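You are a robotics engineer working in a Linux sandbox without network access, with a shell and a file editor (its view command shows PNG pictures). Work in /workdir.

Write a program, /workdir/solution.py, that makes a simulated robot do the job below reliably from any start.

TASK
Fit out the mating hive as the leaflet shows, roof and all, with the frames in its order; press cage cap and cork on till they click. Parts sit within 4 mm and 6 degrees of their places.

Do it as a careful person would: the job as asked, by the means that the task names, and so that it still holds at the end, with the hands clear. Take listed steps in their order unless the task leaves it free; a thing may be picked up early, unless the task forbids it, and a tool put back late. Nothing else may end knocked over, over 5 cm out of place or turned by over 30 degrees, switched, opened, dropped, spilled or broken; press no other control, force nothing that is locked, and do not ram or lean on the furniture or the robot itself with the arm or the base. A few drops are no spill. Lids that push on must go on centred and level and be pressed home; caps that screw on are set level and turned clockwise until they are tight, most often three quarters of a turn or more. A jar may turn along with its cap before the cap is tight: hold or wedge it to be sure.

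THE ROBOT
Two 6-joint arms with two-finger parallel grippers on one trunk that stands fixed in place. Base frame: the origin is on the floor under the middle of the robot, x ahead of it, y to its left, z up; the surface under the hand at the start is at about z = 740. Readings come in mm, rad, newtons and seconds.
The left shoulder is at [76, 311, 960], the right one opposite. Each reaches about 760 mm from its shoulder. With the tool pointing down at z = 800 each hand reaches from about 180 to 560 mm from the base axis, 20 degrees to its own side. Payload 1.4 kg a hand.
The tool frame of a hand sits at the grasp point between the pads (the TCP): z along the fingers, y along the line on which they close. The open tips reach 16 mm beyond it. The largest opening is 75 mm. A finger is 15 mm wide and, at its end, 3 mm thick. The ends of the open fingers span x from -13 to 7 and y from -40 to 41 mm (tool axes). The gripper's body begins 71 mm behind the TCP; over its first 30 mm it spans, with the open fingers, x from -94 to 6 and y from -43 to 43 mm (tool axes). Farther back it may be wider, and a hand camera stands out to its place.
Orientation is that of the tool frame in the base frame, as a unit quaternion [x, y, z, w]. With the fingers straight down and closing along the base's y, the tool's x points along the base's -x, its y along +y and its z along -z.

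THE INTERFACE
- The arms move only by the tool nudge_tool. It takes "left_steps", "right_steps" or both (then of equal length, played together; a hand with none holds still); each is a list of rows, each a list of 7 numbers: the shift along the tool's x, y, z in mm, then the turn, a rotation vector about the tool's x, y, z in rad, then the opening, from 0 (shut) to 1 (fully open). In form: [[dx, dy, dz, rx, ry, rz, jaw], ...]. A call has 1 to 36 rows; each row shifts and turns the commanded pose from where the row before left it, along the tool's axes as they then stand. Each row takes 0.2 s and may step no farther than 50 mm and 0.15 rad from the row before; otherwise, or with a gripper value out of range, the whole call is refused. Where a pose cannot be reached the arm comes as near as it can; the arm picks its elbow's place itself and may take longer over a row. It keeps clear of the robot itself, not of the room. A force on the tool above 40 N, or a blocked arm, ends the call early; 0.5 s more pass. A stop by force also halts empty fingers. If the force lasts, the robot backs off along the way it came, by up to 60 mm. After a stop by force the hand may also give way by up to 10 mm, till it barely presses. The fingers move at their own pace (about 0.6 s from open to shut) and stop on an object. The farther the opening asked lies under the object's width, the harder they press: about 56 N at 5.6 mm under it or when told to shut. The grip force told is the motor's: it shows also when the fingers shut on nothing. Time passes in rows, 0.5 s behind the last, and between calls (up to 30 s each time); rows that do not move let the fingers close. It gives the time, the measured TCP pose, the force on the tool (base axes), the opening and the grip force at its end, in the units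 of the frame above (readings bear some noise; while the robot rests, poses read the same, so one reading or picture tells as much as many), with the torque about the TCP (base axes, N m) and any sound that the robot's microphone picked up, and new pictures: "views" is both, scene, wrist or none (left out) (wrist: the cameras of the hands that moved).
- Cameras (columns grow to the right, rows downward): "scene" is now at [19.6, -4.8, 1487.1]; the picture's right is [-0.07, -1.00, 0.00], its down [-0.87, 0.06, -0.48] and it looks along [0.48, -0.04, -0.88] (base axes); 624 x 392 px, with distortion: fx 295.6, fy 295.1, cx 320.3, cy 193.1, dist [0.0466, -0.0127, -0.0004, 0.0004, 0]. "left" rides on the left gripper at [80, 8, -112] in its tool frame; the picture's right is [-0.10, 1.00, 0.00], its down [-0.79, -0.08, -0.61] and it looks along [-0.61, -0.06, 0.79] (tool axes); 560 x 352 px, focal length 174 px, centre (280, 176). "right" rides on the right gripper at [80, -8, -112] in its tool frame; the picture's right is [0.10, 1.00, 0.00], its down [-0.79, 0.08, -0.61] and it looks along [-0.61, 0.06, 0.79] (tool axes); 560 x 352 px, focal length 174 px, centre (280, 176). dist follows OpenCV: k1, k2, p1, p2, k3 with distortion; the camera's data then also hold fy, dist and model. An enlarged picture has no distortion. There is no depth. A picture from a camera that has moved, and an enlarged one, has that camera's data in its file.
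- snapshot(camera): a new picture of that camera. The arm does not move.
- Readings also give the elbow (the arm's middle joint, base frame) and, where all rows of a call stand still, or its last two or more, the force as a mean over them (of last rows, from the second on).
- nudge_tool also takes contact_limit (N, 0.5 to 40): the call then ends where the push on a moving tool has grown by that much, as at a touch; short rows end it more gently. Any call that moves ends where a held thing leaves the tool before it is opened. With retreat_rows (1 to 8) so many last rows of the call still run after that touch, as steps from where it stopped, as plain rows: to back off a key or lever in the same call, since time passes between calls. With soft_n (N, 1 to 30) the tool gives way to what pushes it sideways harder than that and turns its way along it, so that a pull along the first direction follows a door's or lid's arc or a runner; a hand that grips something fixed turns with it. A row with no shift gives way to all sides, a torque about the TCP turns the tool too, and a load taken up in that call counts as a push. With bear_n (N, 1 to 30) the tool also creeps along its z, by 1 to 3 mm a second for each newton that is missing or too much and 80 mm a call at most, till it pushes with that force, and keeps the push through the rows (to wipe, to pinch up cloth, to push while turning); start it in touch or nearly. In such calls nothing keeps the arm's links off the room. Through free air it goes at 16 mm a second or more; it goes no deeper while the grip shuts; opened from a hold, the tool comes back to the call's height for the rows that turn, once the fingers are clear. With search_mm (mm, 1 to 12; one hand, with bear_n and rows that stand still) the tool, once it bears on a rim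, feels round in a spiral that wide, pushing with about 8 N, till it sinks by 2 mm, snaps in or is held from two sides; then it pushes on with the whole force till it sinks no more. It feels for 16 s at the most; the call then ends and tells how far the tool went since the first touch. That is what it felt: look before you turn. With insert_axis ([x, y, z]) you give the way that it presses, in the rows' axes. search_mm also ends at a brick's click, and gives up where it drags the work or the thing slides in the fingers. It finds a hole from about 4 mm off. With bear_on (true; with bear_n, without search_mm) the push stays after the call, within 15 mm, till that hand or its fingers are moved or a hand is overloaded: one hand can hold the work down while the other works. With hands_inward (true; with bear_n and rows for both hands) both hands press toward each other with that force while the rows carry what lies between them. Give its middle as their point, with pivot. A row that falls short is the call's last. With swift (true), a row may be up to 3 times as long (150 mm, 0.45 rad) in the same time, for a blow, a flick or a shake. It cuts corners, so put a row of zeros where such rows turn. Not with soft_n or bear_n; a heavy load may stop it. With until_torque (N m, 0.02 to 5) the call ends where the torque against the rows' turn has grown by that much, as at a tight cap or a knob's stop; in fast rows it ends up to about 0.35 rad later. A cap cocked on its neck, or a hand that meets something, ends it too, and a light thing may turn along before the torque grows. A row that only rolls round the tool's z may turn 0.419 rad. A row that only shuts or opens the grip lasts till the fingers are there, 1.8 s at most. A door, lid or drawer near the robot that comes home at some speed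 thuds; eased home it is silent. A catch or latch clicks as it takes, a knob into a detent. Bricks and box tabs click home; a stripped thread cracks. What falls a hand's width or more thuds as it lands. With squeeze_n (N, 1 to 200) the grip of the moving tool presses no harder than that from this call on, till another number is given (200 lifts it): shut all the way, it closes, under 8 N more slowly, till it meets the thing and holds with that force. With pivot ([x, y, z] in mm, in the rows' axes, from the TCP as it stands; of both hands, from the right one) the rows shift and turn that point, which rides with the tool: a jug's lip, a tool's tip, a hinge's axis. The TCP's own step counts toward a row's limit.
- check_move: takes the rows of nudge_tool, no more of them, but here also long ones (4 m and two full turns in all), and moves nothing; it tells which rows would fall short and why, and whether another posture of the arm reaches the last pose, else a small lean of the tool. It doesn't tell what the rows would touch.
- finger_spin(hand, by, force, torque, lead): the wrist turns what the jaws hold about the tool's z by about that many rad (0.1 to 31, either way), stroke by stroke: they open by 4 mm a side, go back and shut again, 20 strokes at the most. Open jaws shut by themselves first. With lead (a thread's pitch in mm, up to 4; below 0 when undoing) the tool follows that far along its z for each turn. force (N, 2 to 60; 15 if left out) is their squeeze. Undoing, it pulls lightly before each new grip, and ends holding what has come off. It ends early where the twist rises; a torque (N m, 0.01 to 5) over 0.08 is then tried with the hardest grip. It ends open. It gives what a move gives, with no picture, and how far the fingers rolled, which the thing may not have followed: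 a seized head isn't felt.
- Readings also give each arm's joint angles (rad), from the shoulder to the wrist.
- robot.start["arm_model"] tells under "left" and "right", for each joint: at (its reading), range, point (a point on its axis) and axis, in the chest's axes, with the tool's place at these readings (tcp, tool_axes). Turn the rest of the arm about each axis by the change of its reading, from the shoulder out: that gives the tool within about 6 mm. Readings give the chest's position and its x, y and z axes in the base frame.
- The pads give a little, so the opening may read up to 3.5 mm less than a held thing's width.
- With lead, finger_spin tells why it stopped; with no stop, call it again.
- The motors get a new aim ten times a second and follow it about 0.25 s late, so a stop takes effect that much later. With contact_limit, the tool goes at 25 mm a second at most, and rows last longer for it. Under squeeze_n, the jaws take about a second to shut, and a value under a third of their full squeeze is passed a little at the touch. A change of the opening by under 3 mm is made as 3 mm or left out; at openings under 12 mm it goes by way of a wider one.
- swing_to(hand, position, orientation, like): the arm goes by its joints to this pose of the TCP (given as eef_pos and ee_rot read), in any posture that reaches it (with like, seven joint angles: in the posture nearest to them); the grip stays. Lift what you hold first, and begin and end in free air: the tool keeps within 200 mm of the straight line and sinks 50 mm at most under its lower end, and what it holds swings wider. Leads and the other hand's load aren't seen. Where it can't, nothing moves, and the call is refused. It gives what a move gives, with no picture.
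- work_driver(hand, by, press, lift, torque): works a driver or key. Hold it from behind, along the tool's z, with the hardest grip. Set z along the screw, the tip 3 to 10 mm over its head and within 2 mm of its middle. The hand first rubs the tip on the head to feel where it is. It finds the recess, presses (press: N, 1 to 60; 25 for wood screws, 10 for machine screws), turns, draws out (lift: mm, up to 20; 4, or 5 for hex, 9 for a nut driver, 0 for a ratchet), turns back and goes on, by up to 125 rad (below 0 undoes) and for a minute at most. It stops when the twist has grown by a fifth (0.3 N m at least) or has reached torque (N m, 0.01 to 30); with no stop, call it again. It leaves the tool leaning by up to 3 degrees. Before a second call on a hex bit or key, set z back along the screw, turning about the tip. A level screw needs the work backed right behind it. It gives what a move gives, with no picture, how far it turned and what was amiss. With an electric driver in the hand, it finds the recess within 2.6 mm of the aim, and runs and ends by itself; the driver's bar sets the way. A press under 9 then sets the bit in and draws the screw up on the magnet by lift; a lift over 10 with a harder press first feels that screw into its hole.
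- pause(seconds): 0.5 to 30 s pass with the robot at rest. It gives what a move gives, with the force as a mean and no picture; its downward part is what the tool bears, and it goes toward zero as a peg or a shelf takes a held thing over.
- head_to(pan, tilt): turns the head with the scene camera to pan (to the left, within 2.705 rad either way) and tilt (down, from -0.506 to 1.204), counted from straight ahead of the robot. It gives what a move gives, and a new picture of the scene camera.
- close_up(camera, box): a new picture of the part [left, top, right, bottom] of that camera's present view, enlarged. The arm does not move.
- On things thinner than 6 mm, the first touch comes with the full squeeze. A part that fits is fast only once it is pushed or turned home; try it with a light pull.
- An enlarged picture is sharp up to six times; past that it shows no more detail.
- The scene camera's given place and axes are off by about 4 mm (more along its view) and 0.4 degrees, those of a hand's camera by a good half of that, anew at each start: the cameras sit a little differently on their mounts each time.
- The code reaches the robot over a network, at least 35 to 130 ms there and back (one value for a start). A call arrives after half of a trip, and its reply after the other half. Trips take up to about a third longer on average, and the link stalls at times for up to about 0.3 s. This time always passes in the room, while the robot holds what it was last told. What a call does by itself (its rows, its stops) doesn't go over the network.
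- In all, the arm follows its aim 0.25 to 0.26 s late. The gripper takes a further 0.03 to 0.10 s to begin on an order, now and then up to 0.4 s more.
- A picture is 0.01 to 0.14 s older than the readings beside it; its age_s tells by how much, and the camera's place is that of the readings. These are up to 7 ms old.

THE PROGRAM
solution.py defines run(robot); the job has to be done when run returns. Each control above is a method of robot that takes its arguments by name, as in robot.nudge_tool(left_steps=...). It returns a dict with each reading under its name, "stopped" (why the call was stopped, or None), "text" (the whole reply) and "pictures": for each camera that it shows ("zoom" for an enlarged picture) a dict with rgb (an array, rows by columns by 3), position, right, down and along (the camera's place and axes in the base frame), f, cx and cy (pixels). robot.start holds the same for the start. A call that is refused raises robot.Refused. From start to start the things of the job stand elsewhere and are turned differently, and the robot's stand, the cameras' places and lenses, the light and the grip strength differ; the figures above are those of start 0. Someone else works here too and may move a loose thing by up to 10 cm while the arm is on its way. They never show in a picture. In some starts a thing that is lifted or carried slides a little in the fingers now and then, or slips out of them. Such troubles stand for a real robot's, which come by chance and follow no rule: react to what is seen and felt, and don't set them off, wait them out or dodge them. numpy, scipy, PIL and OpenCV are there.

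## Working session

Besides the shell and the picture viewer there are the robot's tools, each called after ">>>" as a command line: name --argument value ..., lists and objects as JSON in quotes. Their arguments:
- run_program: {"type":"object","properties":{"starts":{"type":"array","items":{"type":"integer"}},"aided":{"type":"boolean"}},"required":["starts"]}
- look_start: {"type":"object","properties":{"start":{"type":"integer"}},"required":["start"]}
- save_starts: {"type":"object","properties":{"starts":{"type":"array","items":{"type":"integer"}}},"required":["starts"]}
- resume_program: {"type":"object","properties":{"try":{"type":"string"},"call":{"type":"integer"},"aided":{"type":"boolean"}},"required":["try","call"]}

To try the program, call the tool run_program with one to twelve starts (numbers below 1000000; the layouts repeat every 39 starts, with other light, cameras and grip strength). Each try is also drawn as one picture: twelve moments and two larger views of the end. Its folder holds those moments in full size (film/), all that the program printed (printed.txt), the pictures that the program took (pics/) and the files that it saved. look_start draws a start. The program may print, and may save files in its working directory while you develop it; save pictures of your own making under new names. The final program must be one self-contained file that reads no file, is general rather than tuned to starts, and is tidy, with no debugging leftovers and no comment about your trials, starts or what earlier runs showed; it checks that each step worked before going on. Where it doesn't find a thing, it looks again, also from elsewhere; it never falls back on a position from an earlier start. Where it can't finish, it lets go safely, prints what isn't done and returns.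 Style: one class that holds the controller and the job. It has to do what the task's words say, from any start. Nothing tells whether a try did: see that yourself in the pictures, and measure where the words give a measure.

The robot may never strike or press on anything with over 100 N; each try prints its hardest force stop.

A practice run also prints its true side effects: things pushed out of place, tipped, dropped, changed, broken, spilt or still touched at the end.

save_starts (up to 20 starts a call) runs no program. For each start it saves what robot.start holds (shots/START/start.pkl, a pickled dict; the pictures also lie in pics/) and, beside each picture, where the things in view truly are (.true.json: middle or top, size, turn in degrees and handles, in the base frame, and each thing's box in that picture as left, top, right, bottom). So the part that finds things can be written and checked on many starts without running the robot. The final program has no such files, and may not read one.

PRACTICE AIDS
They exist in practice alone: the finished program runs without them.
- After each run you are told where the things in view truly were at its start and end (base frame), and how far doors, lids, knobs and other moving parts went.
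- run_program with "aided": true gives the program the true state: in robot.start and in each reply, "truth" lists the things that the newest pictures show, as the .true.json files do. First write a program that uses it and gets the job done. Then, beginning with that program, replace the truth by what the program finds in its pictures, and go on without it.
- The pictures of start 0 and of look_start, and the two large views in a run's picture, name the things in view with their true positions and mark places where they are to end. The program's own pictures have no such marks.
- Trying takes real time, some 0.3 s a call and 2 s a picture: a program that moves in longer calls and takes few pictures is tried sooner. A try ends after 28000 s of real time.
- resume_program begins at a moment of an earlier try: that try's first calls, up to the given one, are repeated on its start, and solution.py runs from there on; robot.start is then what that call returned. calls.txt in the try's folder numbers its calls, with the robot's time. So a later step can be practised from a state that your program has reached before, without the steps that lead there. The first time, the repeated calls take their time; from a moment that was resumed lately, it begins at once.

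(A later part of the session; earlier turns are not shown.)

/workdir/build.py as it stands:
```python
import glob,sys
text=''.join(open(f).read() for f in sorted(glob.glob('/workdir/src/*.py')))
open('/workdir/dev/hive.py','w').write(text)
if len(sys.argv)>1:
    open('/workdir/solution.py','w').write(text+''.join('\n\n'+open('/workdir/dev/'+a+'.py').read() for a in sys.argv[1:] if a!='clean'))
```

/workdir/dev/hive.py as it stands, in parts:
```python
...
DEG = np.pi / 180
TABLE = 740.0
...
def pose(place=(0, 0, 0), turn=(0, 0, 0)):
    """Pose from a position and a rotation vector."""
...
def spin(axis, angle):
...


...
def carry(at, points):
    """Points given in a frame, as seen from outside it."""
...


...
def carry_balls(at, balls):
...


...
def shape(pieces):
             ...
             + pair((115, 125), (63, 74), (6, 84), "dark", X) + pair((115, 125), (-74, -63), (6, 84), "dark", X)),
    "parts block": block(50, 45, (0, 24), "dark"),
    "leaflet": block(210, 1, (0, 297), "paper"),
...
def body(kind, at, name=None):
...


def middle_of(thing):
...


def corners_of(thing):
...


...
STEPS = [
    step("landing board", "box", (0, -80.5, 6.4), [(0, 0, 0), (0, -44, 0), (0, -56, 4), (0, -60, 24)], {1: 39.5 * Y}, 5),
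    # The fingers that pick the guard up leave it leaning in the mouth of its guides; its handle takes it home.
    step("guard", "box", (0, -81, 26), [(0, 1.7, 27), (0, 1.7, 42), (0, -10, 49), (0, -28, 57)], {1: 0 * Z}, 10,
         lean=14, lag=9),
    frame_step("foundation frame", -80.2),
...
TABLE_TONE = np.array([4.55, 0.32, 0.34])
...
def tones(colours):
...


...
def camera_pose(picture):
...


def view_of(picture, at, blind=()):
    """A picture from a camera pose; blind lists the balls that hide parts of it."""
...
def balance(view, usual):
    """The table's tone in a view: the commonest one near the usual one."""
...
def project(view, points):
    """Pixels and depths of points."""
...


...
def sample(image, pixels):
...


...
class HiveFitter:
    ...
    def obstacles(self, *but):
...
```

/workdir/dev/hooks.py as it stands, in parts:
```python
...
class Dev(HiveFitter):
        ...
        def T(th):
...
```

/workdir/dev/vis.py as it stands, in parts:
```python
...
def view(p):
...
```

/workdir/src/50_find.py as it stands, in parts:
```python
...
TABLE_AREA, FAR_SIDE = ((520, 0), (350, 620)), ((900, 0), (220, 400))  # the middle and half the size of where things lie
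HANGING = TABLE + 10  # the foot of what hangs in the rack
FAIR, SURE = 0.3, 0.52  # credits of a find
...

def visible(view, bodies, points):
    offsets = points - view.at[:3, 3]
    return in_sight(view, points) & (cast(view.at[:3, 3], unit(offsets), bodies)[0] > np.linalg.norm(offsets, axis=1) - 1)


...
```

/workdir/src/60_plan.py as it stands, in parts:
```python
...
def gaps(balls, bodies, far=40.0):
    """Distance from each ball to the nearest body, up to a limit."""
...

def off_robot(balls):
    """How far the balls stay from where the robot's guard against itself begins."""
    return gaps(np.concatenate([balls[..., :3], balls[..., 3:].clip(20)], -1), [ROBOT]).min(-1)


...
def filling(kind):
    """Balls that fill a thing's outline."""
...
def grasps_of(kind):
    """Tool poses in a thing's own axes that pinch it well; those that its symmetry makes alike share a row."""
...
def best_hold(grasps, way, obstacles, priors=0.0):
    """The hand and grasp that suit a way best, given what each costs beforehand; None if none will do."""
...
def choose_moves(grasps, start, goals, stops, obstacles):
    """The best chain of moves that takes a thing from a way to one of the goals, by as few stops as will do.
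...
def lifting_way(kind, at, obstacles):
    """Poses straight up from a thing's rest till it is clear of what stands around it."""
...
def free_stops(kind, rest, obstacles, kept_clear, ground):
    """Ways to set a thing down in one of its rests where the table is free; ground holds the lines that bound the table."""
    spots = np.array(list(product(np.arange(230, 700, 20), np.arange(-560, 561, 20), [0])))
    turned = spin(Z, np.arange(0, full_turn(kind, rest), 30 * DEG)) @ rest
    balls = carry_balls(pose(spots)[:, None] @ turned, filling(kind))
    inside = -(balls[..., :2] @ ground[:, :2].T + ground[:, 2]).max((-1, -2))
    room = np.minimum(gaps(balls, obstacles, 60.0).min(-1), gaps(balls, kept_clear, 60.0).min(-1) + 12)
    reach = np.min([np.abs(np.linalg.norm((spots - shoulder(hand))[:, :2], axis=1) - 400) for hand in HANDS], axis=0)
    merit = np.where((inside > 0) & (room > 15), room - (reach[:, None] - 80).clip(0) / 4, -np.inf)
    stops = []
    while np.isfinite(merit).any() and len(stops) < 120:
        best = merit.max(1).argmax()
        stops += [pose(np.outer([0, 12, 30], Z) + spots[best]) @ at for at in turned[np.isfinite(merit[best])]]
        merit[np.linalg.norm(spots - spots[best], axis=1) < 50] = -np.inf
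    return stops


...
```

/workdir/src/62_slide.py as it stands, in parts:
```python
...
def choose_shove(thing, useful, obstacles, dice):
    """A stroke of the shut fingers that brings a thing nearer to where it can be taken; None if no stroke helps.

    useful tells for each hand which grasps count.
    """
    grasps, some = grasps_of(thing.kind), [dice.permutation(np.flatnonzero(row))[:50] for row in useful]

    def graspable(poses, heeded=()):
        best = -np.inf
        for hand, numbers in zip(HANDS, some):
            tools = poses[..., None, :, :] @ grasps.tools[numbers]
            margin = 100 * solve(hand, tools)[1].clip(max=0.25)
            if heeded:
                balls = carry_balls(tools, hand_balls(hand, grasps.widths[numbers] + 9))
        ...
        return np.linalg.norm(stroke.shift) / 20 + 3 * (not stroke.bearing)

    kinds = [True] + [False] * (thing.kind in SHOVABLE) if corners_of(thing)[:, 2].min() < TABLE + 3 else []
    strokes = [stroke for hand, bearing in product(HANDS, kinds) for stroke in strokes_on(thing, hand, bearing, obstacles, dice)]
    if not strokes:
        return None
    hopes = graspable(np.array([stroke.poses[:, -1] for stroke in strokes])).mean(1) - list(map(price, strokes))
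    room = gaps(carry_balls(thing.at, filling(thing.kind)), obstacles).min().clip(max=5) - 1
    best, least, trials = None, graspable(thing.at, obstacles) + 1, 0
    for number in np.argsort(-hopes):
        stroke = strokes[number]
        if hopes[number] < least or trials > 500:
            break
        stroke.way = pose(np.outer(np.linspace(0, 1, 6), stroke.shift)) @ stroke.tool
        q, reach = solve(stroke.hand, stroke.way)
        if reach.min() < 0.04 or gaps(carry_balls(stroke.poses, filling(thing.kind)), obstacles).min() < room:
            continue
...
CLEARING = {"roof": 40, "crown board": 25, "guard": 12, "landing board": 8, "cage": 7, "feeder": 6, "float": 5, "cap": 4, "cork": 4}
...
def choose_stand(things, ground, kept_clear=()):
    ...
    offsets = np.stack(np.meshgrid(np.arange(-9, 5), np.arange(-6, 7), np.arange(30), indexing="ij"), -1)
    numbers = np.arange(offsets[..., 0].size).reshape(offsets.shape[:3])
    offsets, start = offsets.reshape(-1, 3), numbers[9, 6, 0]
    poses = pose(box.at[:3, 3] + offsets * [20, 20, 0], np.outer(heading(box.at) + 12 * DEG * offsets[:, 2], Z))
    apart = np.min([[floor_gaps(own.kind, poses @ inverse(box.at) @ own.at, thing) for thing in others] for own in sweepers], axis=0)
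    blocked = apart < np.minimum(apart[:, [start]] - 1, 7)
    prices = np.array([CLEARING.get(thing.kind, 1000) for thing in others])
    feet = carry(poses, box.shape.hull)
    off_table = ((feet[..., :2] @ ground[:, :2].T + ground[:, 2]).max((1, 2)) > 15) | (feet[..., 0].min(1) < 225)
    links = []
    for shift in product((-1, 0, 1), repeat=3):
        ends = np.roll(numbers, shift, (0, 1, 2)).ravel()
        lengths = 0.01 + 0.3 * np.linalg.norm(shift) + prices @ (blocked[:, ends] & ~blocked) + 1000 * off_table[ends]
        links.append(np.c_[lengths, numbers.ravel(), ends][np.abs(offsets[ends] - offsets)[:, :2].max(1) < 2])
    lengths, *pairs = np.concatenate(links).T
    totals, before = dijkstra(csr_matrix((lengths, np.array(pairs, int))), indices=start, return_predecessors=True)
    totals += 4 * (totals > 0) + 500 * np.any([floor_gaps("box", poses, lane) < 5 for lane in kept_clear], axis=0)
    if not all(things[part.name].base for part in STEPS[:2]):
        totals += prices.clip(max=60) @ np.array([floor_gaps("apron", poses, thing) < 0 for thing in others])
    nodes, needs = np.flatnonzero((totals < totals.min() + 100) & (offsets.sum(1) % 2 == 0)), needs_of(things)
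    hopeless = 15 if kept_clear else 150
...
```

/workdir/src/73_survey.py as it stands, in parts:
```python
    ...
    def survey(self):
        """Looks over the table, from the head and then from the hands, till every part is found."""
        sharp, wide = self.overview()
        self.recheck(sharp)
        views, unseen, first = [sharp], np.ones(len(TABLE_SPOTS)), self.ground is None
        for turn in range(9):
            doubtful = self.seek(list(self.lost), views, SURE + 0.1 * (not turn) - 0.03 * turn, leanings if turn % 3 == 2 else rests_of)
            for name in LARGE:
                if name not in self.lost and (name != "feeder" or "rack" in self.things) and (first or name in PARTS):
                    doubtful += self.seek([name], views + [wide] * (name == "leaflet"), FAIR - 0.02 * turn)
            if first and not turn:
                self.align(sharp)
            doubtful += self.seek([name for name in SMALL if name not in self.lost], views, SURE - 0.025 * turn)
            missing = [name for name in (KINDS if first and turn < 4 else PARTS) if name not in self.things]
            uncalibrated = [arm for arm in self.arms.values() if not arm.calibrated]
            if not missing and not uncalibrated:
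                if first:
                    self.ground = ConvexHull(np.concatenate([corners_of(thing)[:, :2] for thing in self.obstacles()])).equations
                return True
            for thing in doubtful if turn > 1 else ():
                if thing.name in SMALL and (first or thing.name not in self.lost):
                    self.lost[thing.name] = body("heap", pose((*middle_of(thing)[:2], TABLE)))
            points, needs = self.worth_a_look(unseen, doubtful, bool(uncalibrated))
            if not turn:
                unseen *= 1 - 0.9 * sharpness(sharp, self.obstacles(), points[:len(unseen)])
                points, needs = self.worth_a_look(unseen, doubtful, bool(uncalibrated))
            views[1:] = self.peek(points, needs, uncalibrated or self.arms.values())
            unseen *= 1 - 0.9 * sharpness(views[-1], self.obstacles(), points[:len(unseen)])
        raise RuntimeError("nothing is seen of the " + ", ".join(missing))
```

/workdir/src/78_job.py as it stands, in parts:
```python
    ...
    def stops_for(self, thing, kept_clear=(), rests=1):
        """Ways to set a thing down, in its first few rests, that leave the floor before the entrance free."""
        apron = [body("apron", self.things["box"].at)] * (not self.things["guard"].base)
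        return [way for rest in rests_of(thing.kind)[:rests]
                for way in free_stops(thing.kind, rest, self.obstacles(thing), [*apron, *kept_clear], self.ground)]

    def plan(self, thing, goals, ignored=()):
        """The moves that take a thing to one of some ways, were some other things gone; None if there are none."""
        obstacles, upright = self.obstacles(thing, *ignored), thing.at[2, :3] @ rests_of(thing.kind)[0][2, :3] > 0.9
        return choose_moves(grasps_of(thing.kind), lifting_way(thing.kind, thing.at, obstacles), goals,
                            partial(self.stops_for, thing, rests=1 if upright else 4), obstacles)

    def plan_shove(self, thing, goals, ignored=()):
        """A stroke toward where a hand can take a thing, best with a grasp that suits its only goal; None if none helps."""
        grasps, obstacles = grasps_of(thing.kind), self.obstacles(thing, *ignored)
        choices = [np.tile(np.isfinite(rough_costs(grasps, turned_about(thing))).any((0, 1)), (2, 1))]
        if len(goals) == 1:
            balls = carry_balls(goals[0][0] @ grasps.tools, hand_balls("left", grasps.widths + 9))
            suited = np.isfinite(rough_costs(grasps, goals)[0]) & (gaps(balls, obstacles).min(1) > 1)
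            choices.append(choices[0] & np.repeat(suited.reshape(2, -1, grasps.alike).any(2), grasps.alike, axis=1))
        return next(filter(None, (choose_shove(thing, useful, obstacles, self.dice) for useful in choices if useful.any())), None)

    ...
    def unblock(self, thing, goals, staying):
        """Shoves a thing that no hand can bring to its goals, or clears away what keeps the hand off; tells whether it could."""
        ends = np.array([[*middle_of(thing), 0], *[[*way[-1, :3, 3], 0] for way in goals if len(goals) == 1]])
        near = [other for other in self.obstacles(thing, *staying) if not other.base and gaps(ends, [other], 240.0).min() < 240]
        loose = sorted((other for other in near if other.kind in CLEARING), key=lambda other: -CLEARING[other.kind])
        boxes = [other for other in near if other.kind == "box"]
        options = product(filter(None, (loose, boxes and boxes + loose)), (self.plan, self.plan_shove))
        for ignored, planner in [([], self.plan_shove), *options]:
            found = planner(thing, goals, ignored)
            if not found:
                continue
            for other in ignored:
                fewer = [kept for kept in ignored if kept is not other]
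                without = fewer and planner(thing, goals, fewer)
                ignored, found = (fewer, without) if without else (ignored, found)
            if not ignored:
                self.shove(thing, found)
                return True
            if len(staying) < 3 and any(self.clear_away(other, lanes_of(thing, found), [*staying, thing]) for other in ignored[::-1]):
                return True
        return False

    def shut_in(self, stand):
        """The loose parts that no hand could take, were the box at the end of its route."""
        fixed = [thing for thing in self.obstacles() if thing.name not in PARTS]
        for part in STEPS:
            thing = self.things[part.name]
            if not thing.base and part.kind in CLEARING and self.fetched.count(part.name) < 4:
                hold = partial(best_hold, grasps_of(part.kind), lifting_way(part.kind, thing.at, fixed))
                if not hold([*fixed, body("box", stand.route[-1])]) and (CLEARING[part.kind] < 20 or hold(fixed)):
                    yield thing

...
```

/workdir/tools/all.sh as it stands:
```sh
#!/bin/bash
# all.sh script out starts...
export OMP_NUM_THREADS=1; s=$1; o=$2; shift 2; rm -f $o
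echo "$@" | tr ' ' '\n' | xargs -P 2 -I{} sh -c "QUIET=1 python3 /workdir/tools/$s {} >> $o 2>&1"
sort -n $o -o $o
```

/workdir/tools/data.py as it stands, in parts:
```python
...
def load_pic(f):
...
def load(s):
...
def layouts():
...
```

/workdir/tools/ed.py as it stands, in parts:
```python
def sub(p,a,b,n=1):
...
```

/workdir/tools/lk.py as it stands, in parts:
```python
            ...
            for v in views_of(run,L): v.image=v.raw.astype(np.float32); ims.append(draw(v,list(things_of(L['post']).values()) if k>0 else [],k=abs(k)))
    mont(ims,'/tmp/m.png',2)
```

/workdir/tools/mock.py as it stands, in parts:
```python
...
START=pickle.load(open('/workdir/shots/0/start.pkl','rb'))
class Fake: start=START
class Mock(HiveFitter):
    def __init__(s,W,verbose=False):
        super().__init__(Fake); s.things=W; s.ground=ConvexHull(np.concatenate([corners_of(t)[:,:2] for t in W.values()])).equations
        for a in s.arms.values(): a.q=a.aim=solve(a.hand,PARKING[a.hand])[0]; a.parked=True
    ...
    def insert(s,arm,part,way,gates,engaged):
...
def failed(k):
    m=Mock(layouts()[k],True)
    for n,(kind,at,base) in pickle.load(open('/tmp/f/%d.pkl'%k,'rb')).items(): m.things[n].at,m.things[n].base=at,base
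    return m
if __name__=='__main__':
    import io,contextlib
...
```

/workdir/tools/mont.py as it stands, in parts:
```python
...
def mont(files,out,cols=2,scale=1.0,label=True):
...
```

```bash
cd /workdir/tools; cat > tab.py <<'EOF'
from data import *
def wides():
    out=[]
    for d in sorted(glob.glob('/workdir/runs/*')):
        if int(d.split('/')[-1][:3])<10: continue
        for f in sorted(glob.glob(d+'/pics/00[3-4]_scene.png'))[:1]: out.append((d.split('/')[-1],f))
    return out
def wide(f):
    p=load_pic(f); v=view_of(p,camera_pose(p)); v.table=balance(v,TABLE_TONE); return v
if __name__=='__main__':
    W=wides(); print(len(W)); ims=[]
    for n,f in W[::4][:12]:
        v=wide(f); g=np.stack(np.meshgrid(np.arange(1200,100,-4),np.arange(1000,-1000,-4),[740.],indexing='ij'),-1)[:,:,0]
        im=np.ascontiguousarray(sample(v.image,project(v,g.reshape(-1,3))[0]).reshape(*g.shape[:2],3)[...,::-1].clip(0,255).astype(np.uint8))
        im[::25,::25]=(0,0,255); cv2.putText(im,n,(4,12),0,.4,(255,255,255)); ims.append(im)
    mont(ims,'/tmp/m.png',3)
EOF
python3 tab.py
```

```text
39
```

View /tmp/m.png

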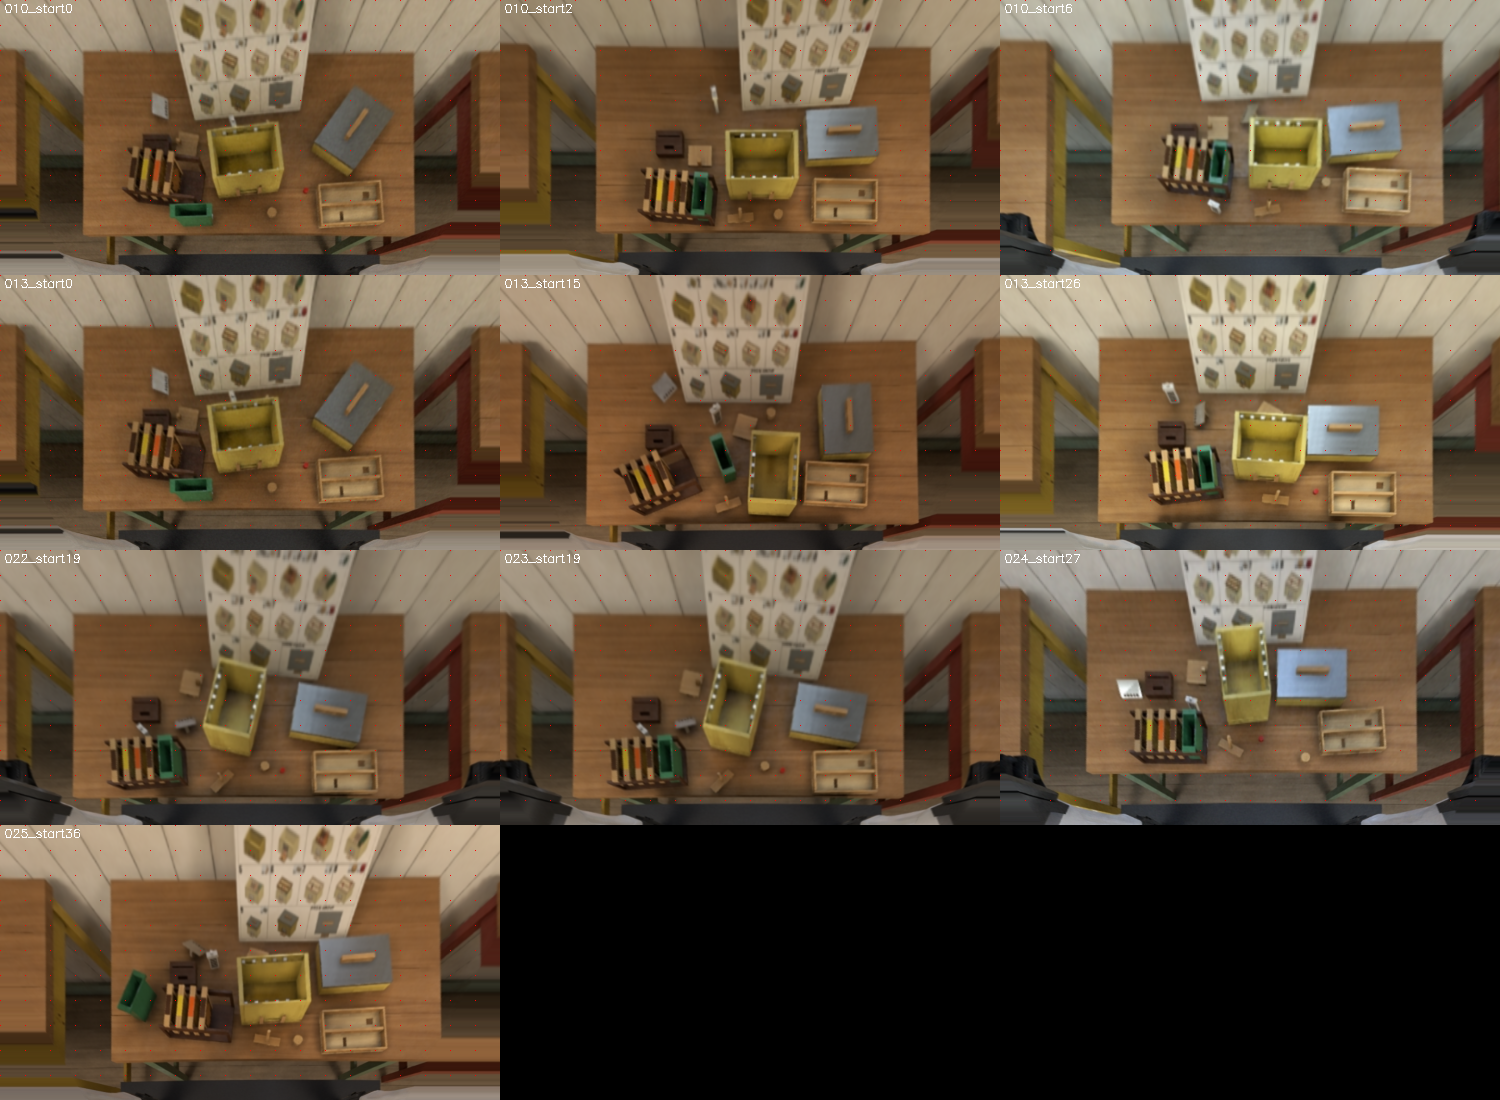

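```bash
cd /workdir/tools; cat > tab2.py <<'EOF'
from tab import *
TOP=np.array([365,660])
def find_table(view,TOP=TOP):
    sides=np.repeat([X,Y,-X,-Y],30,axis=0); half=np.r_[TOP,0]
    rim=(sides+np.cross(Z,sides)*np.tile(np.linspace(-.95,.95,30),4)[:,None])*half
    tops=np.array([pose((x,y,TABLE),yaw*DEG*Z) for x,y,yaw in product(range(480,800,6),range(-200,201,6),(0,))])
    inner,outer=(tones(sample(view.image,project(view,carry(tops,rim+d*sides))[0])) for d in (-8,8))
    c=np.linalg.norm((inner-outer)*[1,3,3],axis=-1).clip(max=.5).mean(1)
    return tops[c.argmax()],c.max()
L=layouts()
for n,f in wides():
    v=wide(f); s=int(n.split('start')[1])%39; t=time.time(); T,c=find_table(v); t=time.time()-t
    pb=L[s].get('parts block'); P=np.concatenate([corners_of(b) for b in L[s].values()])-T[:3,3]
    print(n,T[:2,3],'%.2f %.1fs'%(c,t),(pb.at-T)[:2,3] if pb else '',P.min(0)[:2].round(),P.max(0)[:2].round(), ['%.2f'%find_table(v,TOP+d)[1] for d in ([5,0],[-5,0],[0,5],[0,-5])] if s%6==0 else '')
EOF
python3 tab2.py
```

```text
010_start0 [624.   4.] 0.47 0.1s [-24. 356.] [-334. -545.] [187. 436.] ['0.46', '0.45', '0.47', '0.42']
010_start1 [732. -56.] 0.38 0.1s [-32. 366.] [-361. -468.] [249. 468.] 
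010_start10 [ 552. -122.] 0.36 0.1s [-52. 382.] [-363. -504.] [249. 517.] 
010_start11 [546.   4.] 0.38 0.1s [-46. 356.] [-371. -464.] [260. 436.] 
010_start2 [636. -50.] 0.39 0.1s [-36. 360.] [-351. -432.] [268. 439.] 
010_start3 [510.  10.] 0.38 0.1s [-10. 350.] [-301. -461.] [281. 533.] 
010_start4 [666. -50.] 0.46 0.1s  [-321. -499.] [193. 521.] 
010_start5 [630. -56.] 0.44 0.1s  [-316. -535.] [179. 438.] 
010_start6 [ 660. -110.] 0.45 0.1s  [-319. -497.] [128. 441.] ['0.45', '0.45', '0.45', '0.41']
010_start7 [ 624. -116.] 0.38 0.1s [-24. 376.] [-331. -483.] [205. 479.] 
010_start8 [630.  34.] 0.33 0.1s [-30. 176.] [-330. -624.] [109. 349.] 
010_start9 [540.  52.] 0.38 0.1s [-79. 391.] [-355. -489.] [274. 465.] 
013_start0 [624.   4.] 0.47 0.1s [-24. 356.] [-334. -545.] [187. 436.] ['0.46', '0.45', '0.47', '0.42']
013_start1 [732. -56.] 0.38 0.1s [-32. 366.] [-361. -468.] [249. 468.] 
013_start12 [ 624. -104.] 0.47 0.1s [-24. 364.] [-315. -470.] [273. 453.] ['0.44', '0.46', '0.44', '0.46']
013_start14 [ 588. -152.] 0.32 0.1s [-38. 362.] [-367. -533.] [274. 446.] 
013_start15 [570.  -8.] 0.46 0.1s [-20. 368.] [-328. -447.] [265. 489.] 
013_start16 [ 726. -152.] 0.40 0.1s [-26. 362.] [-339. -470.] [267. 431.] 
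013_start2 [636. -50.] 0.39 0.1s [-36. 360.] [-351. -432.] [268. 439.] 
013_start20 [576.  52.] 0.47 0.1s [-26. 358.] [-336. -470.] [270. 553.] 
013_start26 [576. -62.] 0.39 0.1s [-26. 372.] [-335. -479.] [280. 435.] 
013_start29 [582. -44.] 0.34 0.1s [-32. 354.] [-348. -542.] [265. 477.] 
022_start0 [624.   4.] 0.47 0.1s [-24. 356.] [-334. -545.] [187. 436.] ['0.46', '0.45', '0.47', '0.42']
022_start10 [ 552. -122.] 0.36 0.1s [-52. 382.] [-363. -504.] [249. 517.] 
022_start19 [576.  46.] 0.46 0.1s [-26. 364.] [-352. -528.] [136. 464.] 
022_start5 [630. -56.] 0.44 0.1s  [-316. -535.] [179. 438.] 
023_start0 [624.   4.] 0.47 0.1s [-24. 356.] [-334. -545.] [187. 436.] ['0.46', '0.45', '0.47', '0.42']
023_start14 [ 588. -152.] 0.31 0.1s [-38. 362.] [-367. -533.] [274. 446.] 
023_start19 [576.  46.] 0.46 0.1s [-26. 364.] [-352. -528.] [136. 464.] 
023_start5 [630. -56.] 0.44 0.1s  [-316. -535.] [179. 438.] 
024_start13 [ 624. -158.] 0.44 0.1s [-24. 368.] [-343. -467.] [ 79. 522.] 
024_start15 [570.  -8.] 0.46 0.1s [-20. 368.] [-328. -447.] [265. 489.] 
024_start27 [672.  -8.] 0.46 0.1s  [-328. -505.] [ 86. 520.] 
024_start30 [618.   4.] 0.43 0.1s  [-310. -479.] [138. 475.] ['0.42', '0.41', '0.45', '0.37']
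025_start22 [618.  16.] 0.44 0.1s [-18. 344.] [-347. -510.] [ 90. 496.] 
025_start35 [570.  64.] 0.45 0.1s [-20. 346.] [-316. -597.] [154. 440.] 
025_start36 [618. -98.] 0.45 0.1s [-18. 358.] [-330. -435.] [130. 562.] ['0.42', '0.43', '0.43', '0.44']
025_start38 [ 618. -104.] 0.45 0.1s [-18. 364.] [-345. -555.] [190. 428.] 
025_start6 [ 660. -110.] 0.45 0.1s  [-319. -497.] [128. 441.] ['0.45', '0.44', '0.45', '0.41']
```

```bash
cd /workdir/tools; cat > /tmp/e.py <<'EOF'
import sys; sys.path.insert(0,'/workdir/tools')
from ed import *
sub('50_find.py','''def visible(view''','''def find_table(view):
    """The lines (outward normal and offset) that bound the table's top, whose outline parts the colours best."""
    sides = np.array([X, Y, -X, -Y])
    outward = np.repeat(sides, 30, axis=0)
    rim = (outward + np.cross(Z, outward) * np.tile(np.linspace(-0.95, 0.95, 30), 4)[:, None]) * TABLE_HALF
    places = np.array(list(product(range(450, 820, 6), range(-240, 241, 6), [TABLE], np.arange(-4, 5, 2) * DEG)))
    tops = pose(places[:, :3], np.outer(places[:, 3], Z))
    inner, outer = (tones(sample(view.image, project(view, carry(tops, rim + off * outward))[0])) for off in (-8, 8))
    top = tops[np.linalg.norm((inner - outer) * [1, 3, 3], axis=-1).clip(max=0.5).mean(1).argmax()]
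    normals = sides @ top[:3, :3].T
    return np.c_[normals[:, :2], -normals @ top[:3, 3] - np.abs(sides) @ TABLE_HALF]


def visible(view''')
sub('50_find.py','HANGING = ','TABLE_HALF = np.array([363, 658, 0])\nHANGING = ')
sub('73_survey.py','''                if first:
                    self.ground = ConvexHull(np.concatenate([corners_of(thing)[:, :2] for thing in self.obstacles()])).equations
''','''                self.ground = find_table(wide) if first else self.ground
''')
sub('60_plan.py','np.arange(-560, 561, 20)','np.arange(-660, 661, 20)')
sub('60_plan.py','''    inside = -(balls[..., :2] @ ground[:, :2].T + ground[:, 2]).max((-1, -2))
''','')
sub('60_plan.py','(inside > 0) & (room > 15)','(off_table(balls, ground) < -20) & (room > 15)')
sub('60_plan.py','len(stops) < 120','len(stops) < 200')
sub('60_plan.py','axis=1) < 50] = -np.inf','axis=1) < 70] = -np.inf')
sub('60_plan.py','''def off_robot(''','''def off_table(points, ground):
    """How far points reach beyond the lines that bound the table's top."""
    return (points[..., :2] @ ground[:, :2].T + ground[:, 2]).max((-1, -2))


def off_robot(''')
sub('60_plan.py','''where the table is free; ground holds the lines that bound the table."""''','''where the table is free."""''')
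sub('62_slide.py','''    off_table = ((feet[..., :2] @ ground[:, :2].T + ground[:, 2]).max((1, 2)) > 15) | (feet[..., 0].min(1) < 225)''','''    too_near = (off_table(feet, ground) > -10) | (feet[..., 0].min(1) < 225)''')
sub('62_slide.py','1000 * off_table[ends]','1000 * too_near[ends]')
sub('62_slide.py','''    grasps, some = grasps_of(thing.kind), [dice.permutation(np.flatnonzero(row))[:50] for row in useful]''','''    grasps, some = grasps_of(thing.kind), [np.flatnonzero(row)[::row.sum() // 110 + 1] for row in useful]''')
sub('62_slide.py','graspable(thing.at, obstacles) + 1, 0','graspable(thing.at, obstacles) + 0.5, 0')
sub('78_job.py','''        apron = [body("apron", self.things["box"].at)] * (not self.things["guard"].base)
''','''        due = next(part for part in STEPS if not self.things[part.name].base)
        apron = [body("apron", self.things["box"].at)] * (due in STEPS[:2] and (due.name != thing.name or bool(kept_clear)))
''')
sub('78_job.py','''        return choose_moves(grasps_of(thing.kind), lifting_way(thing.kind, thing.at, obstacles), goals,
''','''        loose = [other for other in obstacles if other.kind in CLEARING and not other.base]
        return choose_moves(grasps_of(thing.kind), lifting_way(thing.kind, thing.at, obstacles),
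                            [way for way in goals if gaps(carry_balls(way, filling(thing.kind)), loose).min() > 0],
''')
sub('78_job.py','''        options = product(filter(None, (loose, boxes and boxes + loose)), (self.plan, self.plan_shove))
        for ignored, planner in [([], self.plan_shove), *options]:
''','''        planners = [self.plan] + [self.plan_shove] * (not self.can_lift(thing, self.obstacles(thing)))
        for ignored, planner in list(product([[], *filter(None, (loose, boxes and boxes + loose))], planners))[1:]:
''')
sub('78_job.py','''    def plan_shove(self''','''    @staticmethod
    def can_lift(thing, obstacles):
        return bool(best_hold(grasps_of(thing.kind), lifting_way(thing.kind, thing.at, obstacles), obstacles))

    def plan_shove(self''')
sub('78_job.py','''                hold = partial(best_hold, grasps_of(part.kind), lifting_way(part.kind, thing.at, fixed))
                if not hold([*fixed, body("box", stand.route[-1])]) and (CLEARING[part.kind] < 20 or hold(fixed)):
''','''                if not self.can_lift(thing, [*fixed, body("box", stand.route[-1])]) and (CLEARING[part.kind] < 20 or self.can_lift(thing, fixed)):
''')
sub('/workdir/tools/mock.py','''s.ground=ConvexHull(np.concatenate([corners_of(t)[:,:2] for t in W.values()])).equations''','''s.ground=GROUNDS[k]''')
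sub('/workdir/tools/mock.py','''    def __init__(s,W,verbose=False):
''','''    def __init__(s,k,verbose=False):
        W=layouts()[k]
''')
sub('/workdir/tools/mock.py','Mock(layouts()[k],','Mock(k,',0)
sub('/workdir/tools/mock.py','class Fake',"GROUNDS=pickle.load(open('/workdir/dev/grounds.pkl','rb'))\nclass Fake")
EOF
python3 /tmp/e.py; cd ..; python3 build.py; cd tools; python3 - <<'EOF'
from tab import *
G={}; t=time.time()
for n,f in wides(): G[int(n.split('start')[1])%39]=find_table(wide(f))
print((time.time()-t)/39)
L=pickle.load(open('/workdir/dev/layouts.pkl','rb'))
for s in range(39):
    if s not in G:
        f=glob.glob(f'/workdir/shots/{s}/pics/*scene.png')[0]; G[s]=find_table(wide(f))
    g=G[s]; c=np.linalg.lstsq(g[:,:2],-g[:,2],rcond=None)[0]
    pb=L[s].get('parts block')
    print(s,c.round(),'yaw %.0f'%(np.arctan2(g[0,1],g[0,0])/DEG),(pb[1][:2,3]-c).round() if pb else '', 'out %.0f'%max(off_table(corners_of(body(k,at)),g) for k,at in L[s].values()),end=' | ')
    if not pb: L[s]['parts block']=('parts block',pose((50*round((c[0]-25)/50),50*round((c[1]+350)/50)+10,740),-np.pi/2*Z))
    if 'leaflet' not in L[s]: L[s]['leaflet']=('leaflet',pose((c[0]+245,c[1],740))@spin(Z,-np.pi/2)@pose([0,-3.5,0],[-26.8*DEG,0,0]))
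print([ (l['leaflet'][1][:2,3]-np.linalg.lstsq(G[s][:,:2],-G[s][:,2],rcond=None)[0]).round() for s,l in enumerate(L)][:12])
pickle.dump(G,open('/workdir/dev/grounds.pkl','wb')); pickle.dump(L,open('/workdir/dev/layouts2.pkl','wb'))
EOF
```

```text
0.4546665656260955
0 [624.   6.] yaw 0 [-24. 354.] out -29 | 1 [732. -54.] yaw 0 [-32. 364.] out -2 | 2 [636. -54.] yaw 0 [-36. 364.] out -12 | 3 [510.   6.] yaw 0 [-10. 354.] out -62 | 4 [666. -48.] yaw 0  out -42 | 5 [630. -60.] yaw 0  out -47 | 6 [ 660. -108.] yaw 0  out -44 | 7 [ 624. -120.] yaw 0 [-24. 380.] out -32 | 8 [630.  36.] yaw 0 [-30. 174.] out -32 | 9 [540.  54.] yaw 0 [-79. 389.] out -8 | 10 [ 552. -126.] yaw 0 [-52. 386.] out -0 | 11 [546.   6.] yaw 0 [-46. 354.] out 8 | 12 [ 624. -102.] yaw 0 [-24. 362.] out -48 | 13 [ 624. -162.] yaw 0 [-24. 372.] out -20 | 14 [ 588. -150.] yaw 0 [-38. 360.] out 4 | 15 [564.  -6.] yaw 0 [-14. 366.] out -41 | 16 [ 726. -156.] yaw 0 [-26. 366.] out -24 | 17 [624. -48.] yaw 0 [-24. 358.] out -19 | 18 [624. -42.] yaw 0  out -30 | 19 [576.  48.] yaw 0 [-26. 362.] out -11 | 20 [576.  48.] yaw 0 [-26. 362.] out -27 | 21 [672.   6.] yaw 0  out -28 | 22 [618.  12.] yaw 0 [-18. 348.] out -16 | 23 [ 546. -132.] yaw 0 [-46. 542.] out 4 | 24 [582. -66.] yaw 0 [-32. 376.] out -40 | 25 [582. 132.] yaw 0 [-32. 178.] out -35 | 26 [576. -66.] yaw 0 [-26. 376.] out -28 | 27 [672.  -6.] yaw 0  out -35 | 28 [660. -42.] yaw 0  out -45 | 29 [582. -42.] yaw 0 [-32. 352.] out -15 | 30 [618.   6.] yaw 0  out -53 | 31 [552. -60.] yaw 0 [-52. 370.] out -9 | 32 [546. -60.] yaw -2 [-46. 370.] out -0 | 33 [552. -24.] yaw 0 [-27. 307.] out 3 | 34 [ 570. -102.] yaw 0 [-19. 418.] out -29 | 35 [570.  60.] yaw 0 [-20. 350.] out -47 | 36 [ 618. -102.] yaw 0 [-18. 362.] out -33 | 37 [ 576. -234.] yaw 0 [-26. 594.]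 out 97 | 38 [ 618. -102.] yaw 0 [-18. 362.] out -18 | [array([242.,  -0.]), array([107.,  83.]), array([ 119., -126.]), array([139.,  67.]), array([242.,   0.]), array([242.,   0.]), array([242.,   0.]), array([242.,   0.]), array([242.,   0.]), array([129.,  87.]), array([107.,  30.]), array([118.,  62.])]
```

```bash
cd /workdir/tools; python3 - <<'EOF'
from tab import *
G=pickle.load(open('/workdir/dev/grounds.pkl','rb')); L0=pickle.load(open('/workdir/dev/layouts.pkl','rb')); L=pickle.load(open('/workdir/dev/layouts2.pkl','rb'))
for s in (37,):
    c=np.array([576,0.]); n=np.array([[1,0],[0,1],[-1,0],[0,-1.]]); G[s]=np.c_[n,-n@c-np.abs(n)@TABLE_HALF[:2]]
for s in range(39):
    if 'leaflet' not in L0[s]:
        c=np.linalg.lstsq(G[s][:,:2],-G[s][:,2],rcond=None)[0]
        L[s]['leaflet']=('leaflet',pose((c[0]+160,c[1],740))@spin(Z,-np.pi/2)@pose([0,-3.5,0],[-26.8*DEG,0,0]))
pickle.dump(G,open('/workdir/dev/grounds.pkl','wb')); pickle.dump(L,open('/workdir/dev/layouts.pkl','wb'))
print(middle_of(body(*L[1]['leaflet'])),L[1]['leaflet'][1][:3,3])
EOF
cd ..; python3 build.py hooks full; cd tools; nohup ./all.sh mock.py /tmp/m.txt $(seq 0 38) > /dev/null 2>&1 &
sleep 100; cat /tmp/m.txt
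```

```text
[905.47  27.03 872.55] [838.56  29.37 740.  ]
0 68s sim934 looks102 stop(cork,r2) draw(landi,l80,-0) shove(guard,l60,39) drag(box) draw(landi,l120,0) stop(feede,l1) stop(landi,l3) lan:l3 stop(guard,l7) gua:l9 gua:r2 fou:l3 bro:l3 sec:l3 hon:l3 fee:l3 flo:r7 cro:r3 stop(cage,l4) cag:l3 cor:r3 cap:r7 roo:r2
1 88s sim274 looks28 stop(float,r2) drag(box) draw(landi,r60,0) draw(landi,r80,0) stop(cap,l3) stop(landi,r3) stop(landi,r3) lan:r6 FAIL(no hand can bring the guard to its place)
```

>>> run_program --starts '[19,29,25,20]' --aided true

```text
start 19: the program ran to its end; ended at 884 s after 417 calls; force stops 0; side effects: none; picture: runs/026_start19/film.png
truly, at the start (base frame, mm): hive box middle [508.0, 60.0, 807.0], turned 166.0 degrees; landing board middle [660.0, 238.0, 753.0], turned -12.0 degrees; mouse guard middle [495.0, 257.0, 745.0], turned -76.0 degrees; foundation frame middle [320.0, 430.0, 797.0], turned -86.0 degrees; brood frame middle [325.0, 350.0, 797.0], turned -86.0 degrees; brood frame middle [317.0, 470.0, 797.0], turned -86.0 degrees; honey frame middle [323.0, 390.0, 797.0], turned -86.0 degrees; frame feeder middle [329.0, 295.0, 797.0], turned -86.0 degrees; feeder float middle [276.0, 116.0, 782.0], turned 45.0 degrees; crown board middle [308.0, -360.0, 755.0], turned -88.0 degrees; queen cage middle [447.0, 399.0, 776.0], turned -45.0 degrees; hive roof middle [520.0, -292.0, 773.0], turned -100.0 degrees; cage cap middle [317.0, -124.0, 746.0], turned -89.0 degrees; feed cork middle [330.0, -53.0, 752.0], turned -128.0 degrees; frame rack middle [323.0, 380.0, 787.0], turned -86.0 degrees; parts block middle [550.0, 410.0, 752.0], turned -90.0 degrees
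truly, at the end (base frame, mm): hive box middle [356.0, -50.0, 807.0], turned -119.0 degrees; landing board middle [288.0, -14.0, 759.0], turned -118.0 degrees; mouse guard middle [383.0, 130.0, 745.0], turned -166.0 degrees; foundation frame middle [320.0, 430.0, 797.0], turned -86.0 degrees; brood frame middle [325.0, 350.0, 797.0], turned -86.0 degrees; brood frame middle [317.0, 470.0, 797.0], turned -86.0 degrees; honey frame middle [323.0, 390.0, 797.0], turned -86.0 degrees; frame feeder middle [372.0, 561.0, 787.0], turned -90.0 degrees; feeder float middle [276.0, 116.0, 782.0], turned 45.0 degrees; crown board middle [308.0, -360.0, 755.0], turned -88.0 degrees; queen cage middle [447.0, 399.0, 776.0], turned -45.0 degrees; hive roof middle [520.0, -292.0, 773.0], turned -100.0 degrees; cage cap middle [255.0, -578.0, 746.0], turned 13.0 degrees; feed cork middle [248.0, 598.0, 752.0], turned -2.0 degrees; frame rack middle [323.0, 380.0, 787.0], turned -86.0 degrees
Trouble: the guard is gone.
Trouble: the guard is gone.
Trouble: the guard isn't between the fingers.
Trouble: the left arm finds no way.
Trouble: the guard isn't between the fingers.
Trouble: the left arm finds no way.
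Trouble: the guard isn't between the fingers.
Trouble: the left arm finds no way.
Not done: fit the guard, fit the foundation frame, fit the brood frame, fit the second brood frame, fit the honey frame, fit the feeder, fit the float, fit the crown board, fit the cage, fit the cork, fit the cap, fit the roof.

start 29: the program ran to its end; ended at 2368 s after 960 calls; force stops 0; side effects: none; picture: runs/026_start29/film.png
truly, at the start (base frame, mm): hive box middle [434.0, -48.0, 807.0], turned -90.0 degrees; landing board middle [582.0, 79.0, 753.0], turned 94.0 degrees; foundation frame middle [399.0, 285.0, 797.0], turned -103.0 degrees; brood frame middle [381.0, 207.0, 797.0], turned -103.0 degrees; brood frame middle [408.0, 324.0, 797.0], turned -103.0 degrees; honey frame middle [390.0, 246.0, 797.0], turned -103.0 degrees; frame feeder middle [368.0, 153.0, 797.0], turned -103.0 degrees; feeder float middle [278.0, -96.0, 782.0], turned 151.0 degrees; crown board middle [320.0, -463.0, 755.0], turned 93.0 degrees; queen cage middle [297.0, 412.0, 776.0], turned -44.0 degrees; hive roof middle [534.0, -331.0, 773.0], turned -82.0 degrees; feed cork middle [332.0, -273.0, 752.0], turned 49.0 degrees; frame rack middle [387.0, 236.0, 787.0], turned -103.0 degrees; parts block middle [550.0, 310.0, 752.0], turned -90.0 degrees
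truly, at the end (base frame, mm): hive box middle [366.0, -116.0, 807.0], turned -154.0 degrees; landing board middle [332.0, -49.0, 759.0], turned -153.0 degrees; mouse guard middle [326.0, -36.0, 794.0], turned -154.0 degrees; foundation frame middle [441.0, -86.0, 824.0], turned -154.0 degrees; brood frame middle [377.0, -115.0, 824.0], turned -154.0 degrees; brood frame middle [409.0, -100.0, 824.0], turned -154.0 degrees; honey frame middle [346.0, -131.0, 824.0], turned -154.0 degrees; frame feeder middle [302.0, -153.0, 824.0], turned -154.0 degrees; feeder float middle [302.0, -152.0, 823.0], turned 23.0 degrees; crown board middle [320.0, -463.0, 755.0], turned 93.0 degrees; queen cage middle [297.0, 412.0, 776.0], turned -44.0 degrees; hive roof middle [537.0, -383.0, 773.0], turned -85.0 degrees; cage cap middle [491.0, -548.0, 746.0], turned 104.0 degrees; feed cork middle [332.0, -273.0, 752.0], turned 49.0 degrees
Trouble: the float is gone.
Trouble: nothing is seen of the float.
Trouble: nothing is seen of the float.
Trouble: nothing is seen of the float.
Trouble: nothing is seen of the float.
Trouble: nothing is seen of the float.
Trouble: nothing is seen of the float.
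Trouble: nothing is seen of the float.
Not done: fit the float, fit the crown board, fit the cage, fit the cork, fit the cap, fit the roof.

start 25: the program ran to its end; ended at 1652 s after 1210 calls; force stops 1, the hardest at 60 N; side effects: none; picture: runs/026_start25/film.png
truly, at the start (base frame, mm): hive box middle [490.0, -87.0, 807.0], turned 171.0 degrees; landing board middle [549.0, 201.0, 753.0], turned 177.0 degrees; mouse guard middle [378.0, 441.0, 745.0], turned -103.0 degrees; foundation frame middle [370.0, 300.0, 797.0], turned -90.0 degrees; brood frame middle [370.0, 220.0, 797.0], turned -90.0 degrees; brood frame middle [370.0, 340.0, 797.0], turned -90.0 degrees; honey frame middle [370.0, 260.0, 797.0], turned -90.0 degrees; frame feeder middle [447.0, 67.0, 787.0], turned 94.0 degrees; feeder float middle [321.0, 55.0, 782.0], turned 1.0 degrees; crown board middle [342.0, -368.0, 755.0], turned -87.0 degrees; queen cage middle [618.0, 98.0, 776.0], turned -110.0 degrees; hive roof middle [547.0, -353.0, 773.0], turned -86.0 degrees; cage cap middle [319.0, -34.0, 746.0], turned -22.0 degrees; feed cork middle [286.0, -157.0, 752.0], turned 70.0 degrees; frame rack middle [370.0, 250.0, 787.0], turned -90.0 degrees; parts block middle [550.0, 310.0, 752.0], turned -90.0 degrees
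truly, at the end (base frame, mm): hive box middle [485.0, -109.0, 807.0], turned -152.0 degrees; landing board middle [451.0, -42.0, 759.0], turned -152.0 degrees; mouse guard middle [444.0, -30.0, 794.0], turned -152.0 degrees; crown board middle [485.0, -115.0, 890.0], turned -152.0 degrees; queen cage middle [492.0, -68.0, 861.0], turned -152.0 degrees; hive roof middle [486.0, -114.0, 900.0], turned 28.0 degrees; cage cap middle [492.0, -68.0, 896.0], turned 33.0 degrees; feed cork middle [437.0, -183.0, 885.0], turned 4.0 degrees
Trouble: the brood frame doesn't show at its place.
Trouble: the honey frame doesn't show at its place.
Trouble: the right arm was stopped in row 3 (right hand): the force on the tool passed its limit at 60 N (the readings are from after the stop); the commanded pose is now the measured one.
Trouble: the roof doesn't go in.
The hive is fitted out.

start 20: the program ran to its end; ended at 1348 s after 935 calls; force stops 0; side effects: none; picture: runs/026_start20/film.png
truly, at the start (base frame, mm): hive box middle [436.0, 50.0, 807.0], turned -90.0 degrees; landing board middle [545.0, 288.0, 753.0], turned -9.0 degrees; mouse guard middle [428.0, 572.0, 745.0], turned 158.0 degrees; foundation frame middle [366.0, 400.0, 797.0], turned -88.0 degrees; brood frame middle [369.0, 320.0, 797.0], turned -88.0 degrees; brood frame middle [364.0, 440.0, 797.0], turned -88.0 degrees; honey frame middle [367.0, 360.0, 797.0], turned -88.0 degrees; frame feeder middle [370.0, 265.0, 797.0], turned -88.0 degrees; feeder float middle [295.0, 87.0, 782.0], turned -1.0 degrees; crown board middle [325.0, -298.0, 755.0], turned -91.0 degrees; queen cage middle [530.0, 500.0, 776.0], turned 41.0 degrees; hive roof middle [546.0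, -264.0, 773.0], turned -99.0 degrees; cage cap middle [363.0, -111.0, 746.0], turned -8.0 degrees; feed cork middle [258.0, 177.0, 752.0], turned -6.0 degrees; frame rack middle [367.0, 350.0, 787.0], turned -88.0 degrees; parts block middle [550.0, 410.0, 752.0], turned -90.0 degrees
truly, at the end (base frame, mm): hive box middle [489.0, -28.0, 807.0], turned -153.0 degrees; landing board middle [455.0, 40.0, 759.0], turned -153.0 degrees; mouse guard middle [449.0, 52.0, 794.0], turned -153.0 degrees; crown board middle [486.0, -26.0, 890.0], turned -150.0 degrees; queen cage middle [492.0, 20.0, 862.0], turned 27.0 degrees; hive roof middle [546.0, -271.0, 773.0], turned -98.0 degrees; cage cap middle [491.0, 20.0, 896.0], turned -77.0 degrees; feed cork middle [441.0, -96.0, 885.0], turned 55.0 degrees; frame rack middle [367.0, 350.0, 787.0], turned -88.0 degrees
Trouble: the left arm was stopped in row 8 (left hand): the held thing left the tool; the commanded pose is now the measured one.
Trouble: the left arm was short of its aim.
Trouble: the cork doesn't go in.
Trouble: the cork is gone.
Trouble: the cap isn't between the fingers.
Trouble: no hand can bring the cap to its place.
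Trouble: no hand can bring the cap to its place.
Trouble: no hand can bring the cap to its place.
Trouble: no hand can bring the cap to its place.
Trouble: no hand can bring the cap to its place.
Trouble: no hand can bring the cap to its place.
Trouble: no hand can bring the cap to its place.
Not done: fit the cap, fit the roof.
```

```bash
cd /workdir; cat tools/ev.sh tools/lg.sh; cut -c1-420 /tmp/m.txt | grep -E "FAIL|HIT|Trace|UNRE"; echo; cut -c1-25 /tmp/m.txt | tr '\n' ' '
```

```text
#!/bin/bash
# main events only
awk -F'|' -v a=${2:-0} -v b=${3:-99999} '$1+0>=a && $1+0<=b' runs/$1/log.txt | grep -E "TROUBLE|RESULT|DRAG|SHOVE|shoved|STOP|  ! |Error|real|refind" | sed -E 's/ +/ /g; s/; the commanded pose is now the measured one//g' | cut -c1-${W:-130}
#!/bin/bash
# lg.sh run from to : condensed log between call numbers
awk -F'|' -v a=${2:-0} -v b=${3:-99999} '$1+0>=a && $1+0<=b' runs/$1/log.txt | grep -v "  seek" | sed -E 's/ ; box [0-9.]+ err.*//; s/ +/ /g; s/the commanded pose is now the measured one//g' | cut -c1-${W:-150}
1 88s sim274 looks28 stop(float,r2) drag(box) draw(landi,r60,0) draw(landi,r80,0) stop(cap,l3) stop(landi,r3) stop(landi,r3) lan:r6 FAIL(no hand can bring the guard to its place)
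4 123s sim237 looks22 stop(cork,r2) stop(cap,r3) shove(guard,l20,3) draw(guard,l40,0) shove(guard,l20,2) shove(guard,l20,5) drag(box) drag(box) FAIL(no hand can bring the landing board to its place)
5 157s sim336 looks34 shove(guard,l40,-18) stop(float,r2) drag(box) shove(guard,l40,5) drag(box) stop(feede,r2) stop(landi,l3) stop(landi,l2) lan:l4 drag(box) FAIL(no hand can bring the guard to its place)
6 158s sim303 looks30 stop(float,r2) draw(landi,l40,-0) drag(box) draw(guard,l20,-0) draw(guard,l20,-0) draw(landi,l40,-0) draw(landi,l20,-0) draw(landi,l60,-0) draw(landi,l60,-0) stop(landi,l9) lan:l4 FAIL(no hand can bring the guard to its place)
9 34s sim789 looks88 stop(cork,r14) HIT(box -3) drag(box) lan:l8 gua:l4 gua:l2 stop(found,l2) fou:r4 stop(brood,l2) bro:r3 sec:l4 hon:l13 fee:l5 flo:l17 cro:r1 cag:l3 cor:r3 cap:r5 roo:r2
10 74s sim958 looks108 stop(cap,r3) HIT(box -2) stop(landi,r3) drag(box) lan:r2 stop(guard,l5) stop(guard,l5) gua:r4 gua:r3 stop(found,l2) fou:l3 bro:l9 stop(secon,l2) sec:l3 hon:l13 fee:l14 stop(float,r5) flo:r3 cro:r1 stop(cage,l3) cag:l3 cor:l18 cap:r5 roo:r2
11 31s sim552 looks60 stop(float,l18) drag(box) lan:r3 gua:l6 gua:r2 fou:l3 bro:l3 sec:l3 hon:l4 fee:l5 flo:l3 cro:r3 FAIL(no hand can bring the cage to its place)
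14 17s sim159 looks15 stop(cork,r2) drag(box) stop(landi,l4) FAIL(the right arm finds no way)
16 88s sim172 looks19 stop(feede,l2) drag(box) draw(landi,l20,0) draw(landi,l20,0) stop(crown,r1) stop(cork,r2) FAIL(no hand can bring the landing board to its place)
23 65s sim157 looks16 stop(float,r3) shove(guard,l60,21) draw(guard,l80,-0) drag(box) lan:l8 FAIL(no hand can bring the guard to its place)
26 61s sim871 looks97 stop(float,r2) draw(guard,l40,-0) drag(box) stop(guard,l3) drag(box) stop(landi,r4) lan:r4 stop(guard,l3) HIT(table -3) gua:l4 gua:r2 fou:l3 bro:l3 sec:l3 hon:l3 fee:l3 flo:r3 cro:r1 cag:l8 cor:l5 cap:r5 roo:r2
35 33s sim659 looks74 drag(box) stop(landi,l2) lan:l4 stop(guard,l4) gua:l6 gua:l8 fou:l5 bro:l4 sec:l3 hon:l4 fee:l4 flo:l4 cro:r3 cag:l3 cor:r5 FAIL(no hand can bring the cap to its place)

0 68s sim934 looks102 sto 1 88s sim274 looks28 stop 2 78s sim915 looks102 sto 3 41s sim953 looks110 dra 4 123s sim237 looks22 sto 5 157s sim336 looks34 sho 6 158s sim303 looks30 sto 7 95s sim991 looks108 dra 8 97s sim900 looks96 draw 9 34s sim789 looks88 stop 10 74s sim958 looks108 st 11 31s sim552 looks60 sto 12 52s sim851 looks97 sto 13 47s sim870 looks96 sto 14 17s sim159 looks15 sto 15 44s sim889 looks100 st 16 88s sim172 looks19 sto 17 105s sim1191 looks129  18 109s sim423 looks51 st 19 26s sim866 looks100 dr 20 53s sim849 looks96 sho 21 117s sim964 looks107 s 22 43s sim836 looks92 dra 23 65s sim157 looks16 sto 24 30s sim870 looks100 dr 25 39s sim874 looks100 dr 26 61s sim871 looks97 sto 27 80s sim964 looks108 st 28 106s sim972 looks104 d 29 30s sim810 looks92 sto 30 68s sim1011 looks111 s 31 21s sim904 looks104 st 32 22s sim1027 looks116 s 33 36s sim912 looks102 dr 34 77s sim1004 looks112 d 35 33s sim659 looks74 dra 36 88s sim989 looks108 st 37 105s sim1030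 looks114  38 158s sim1118 looks122  
```

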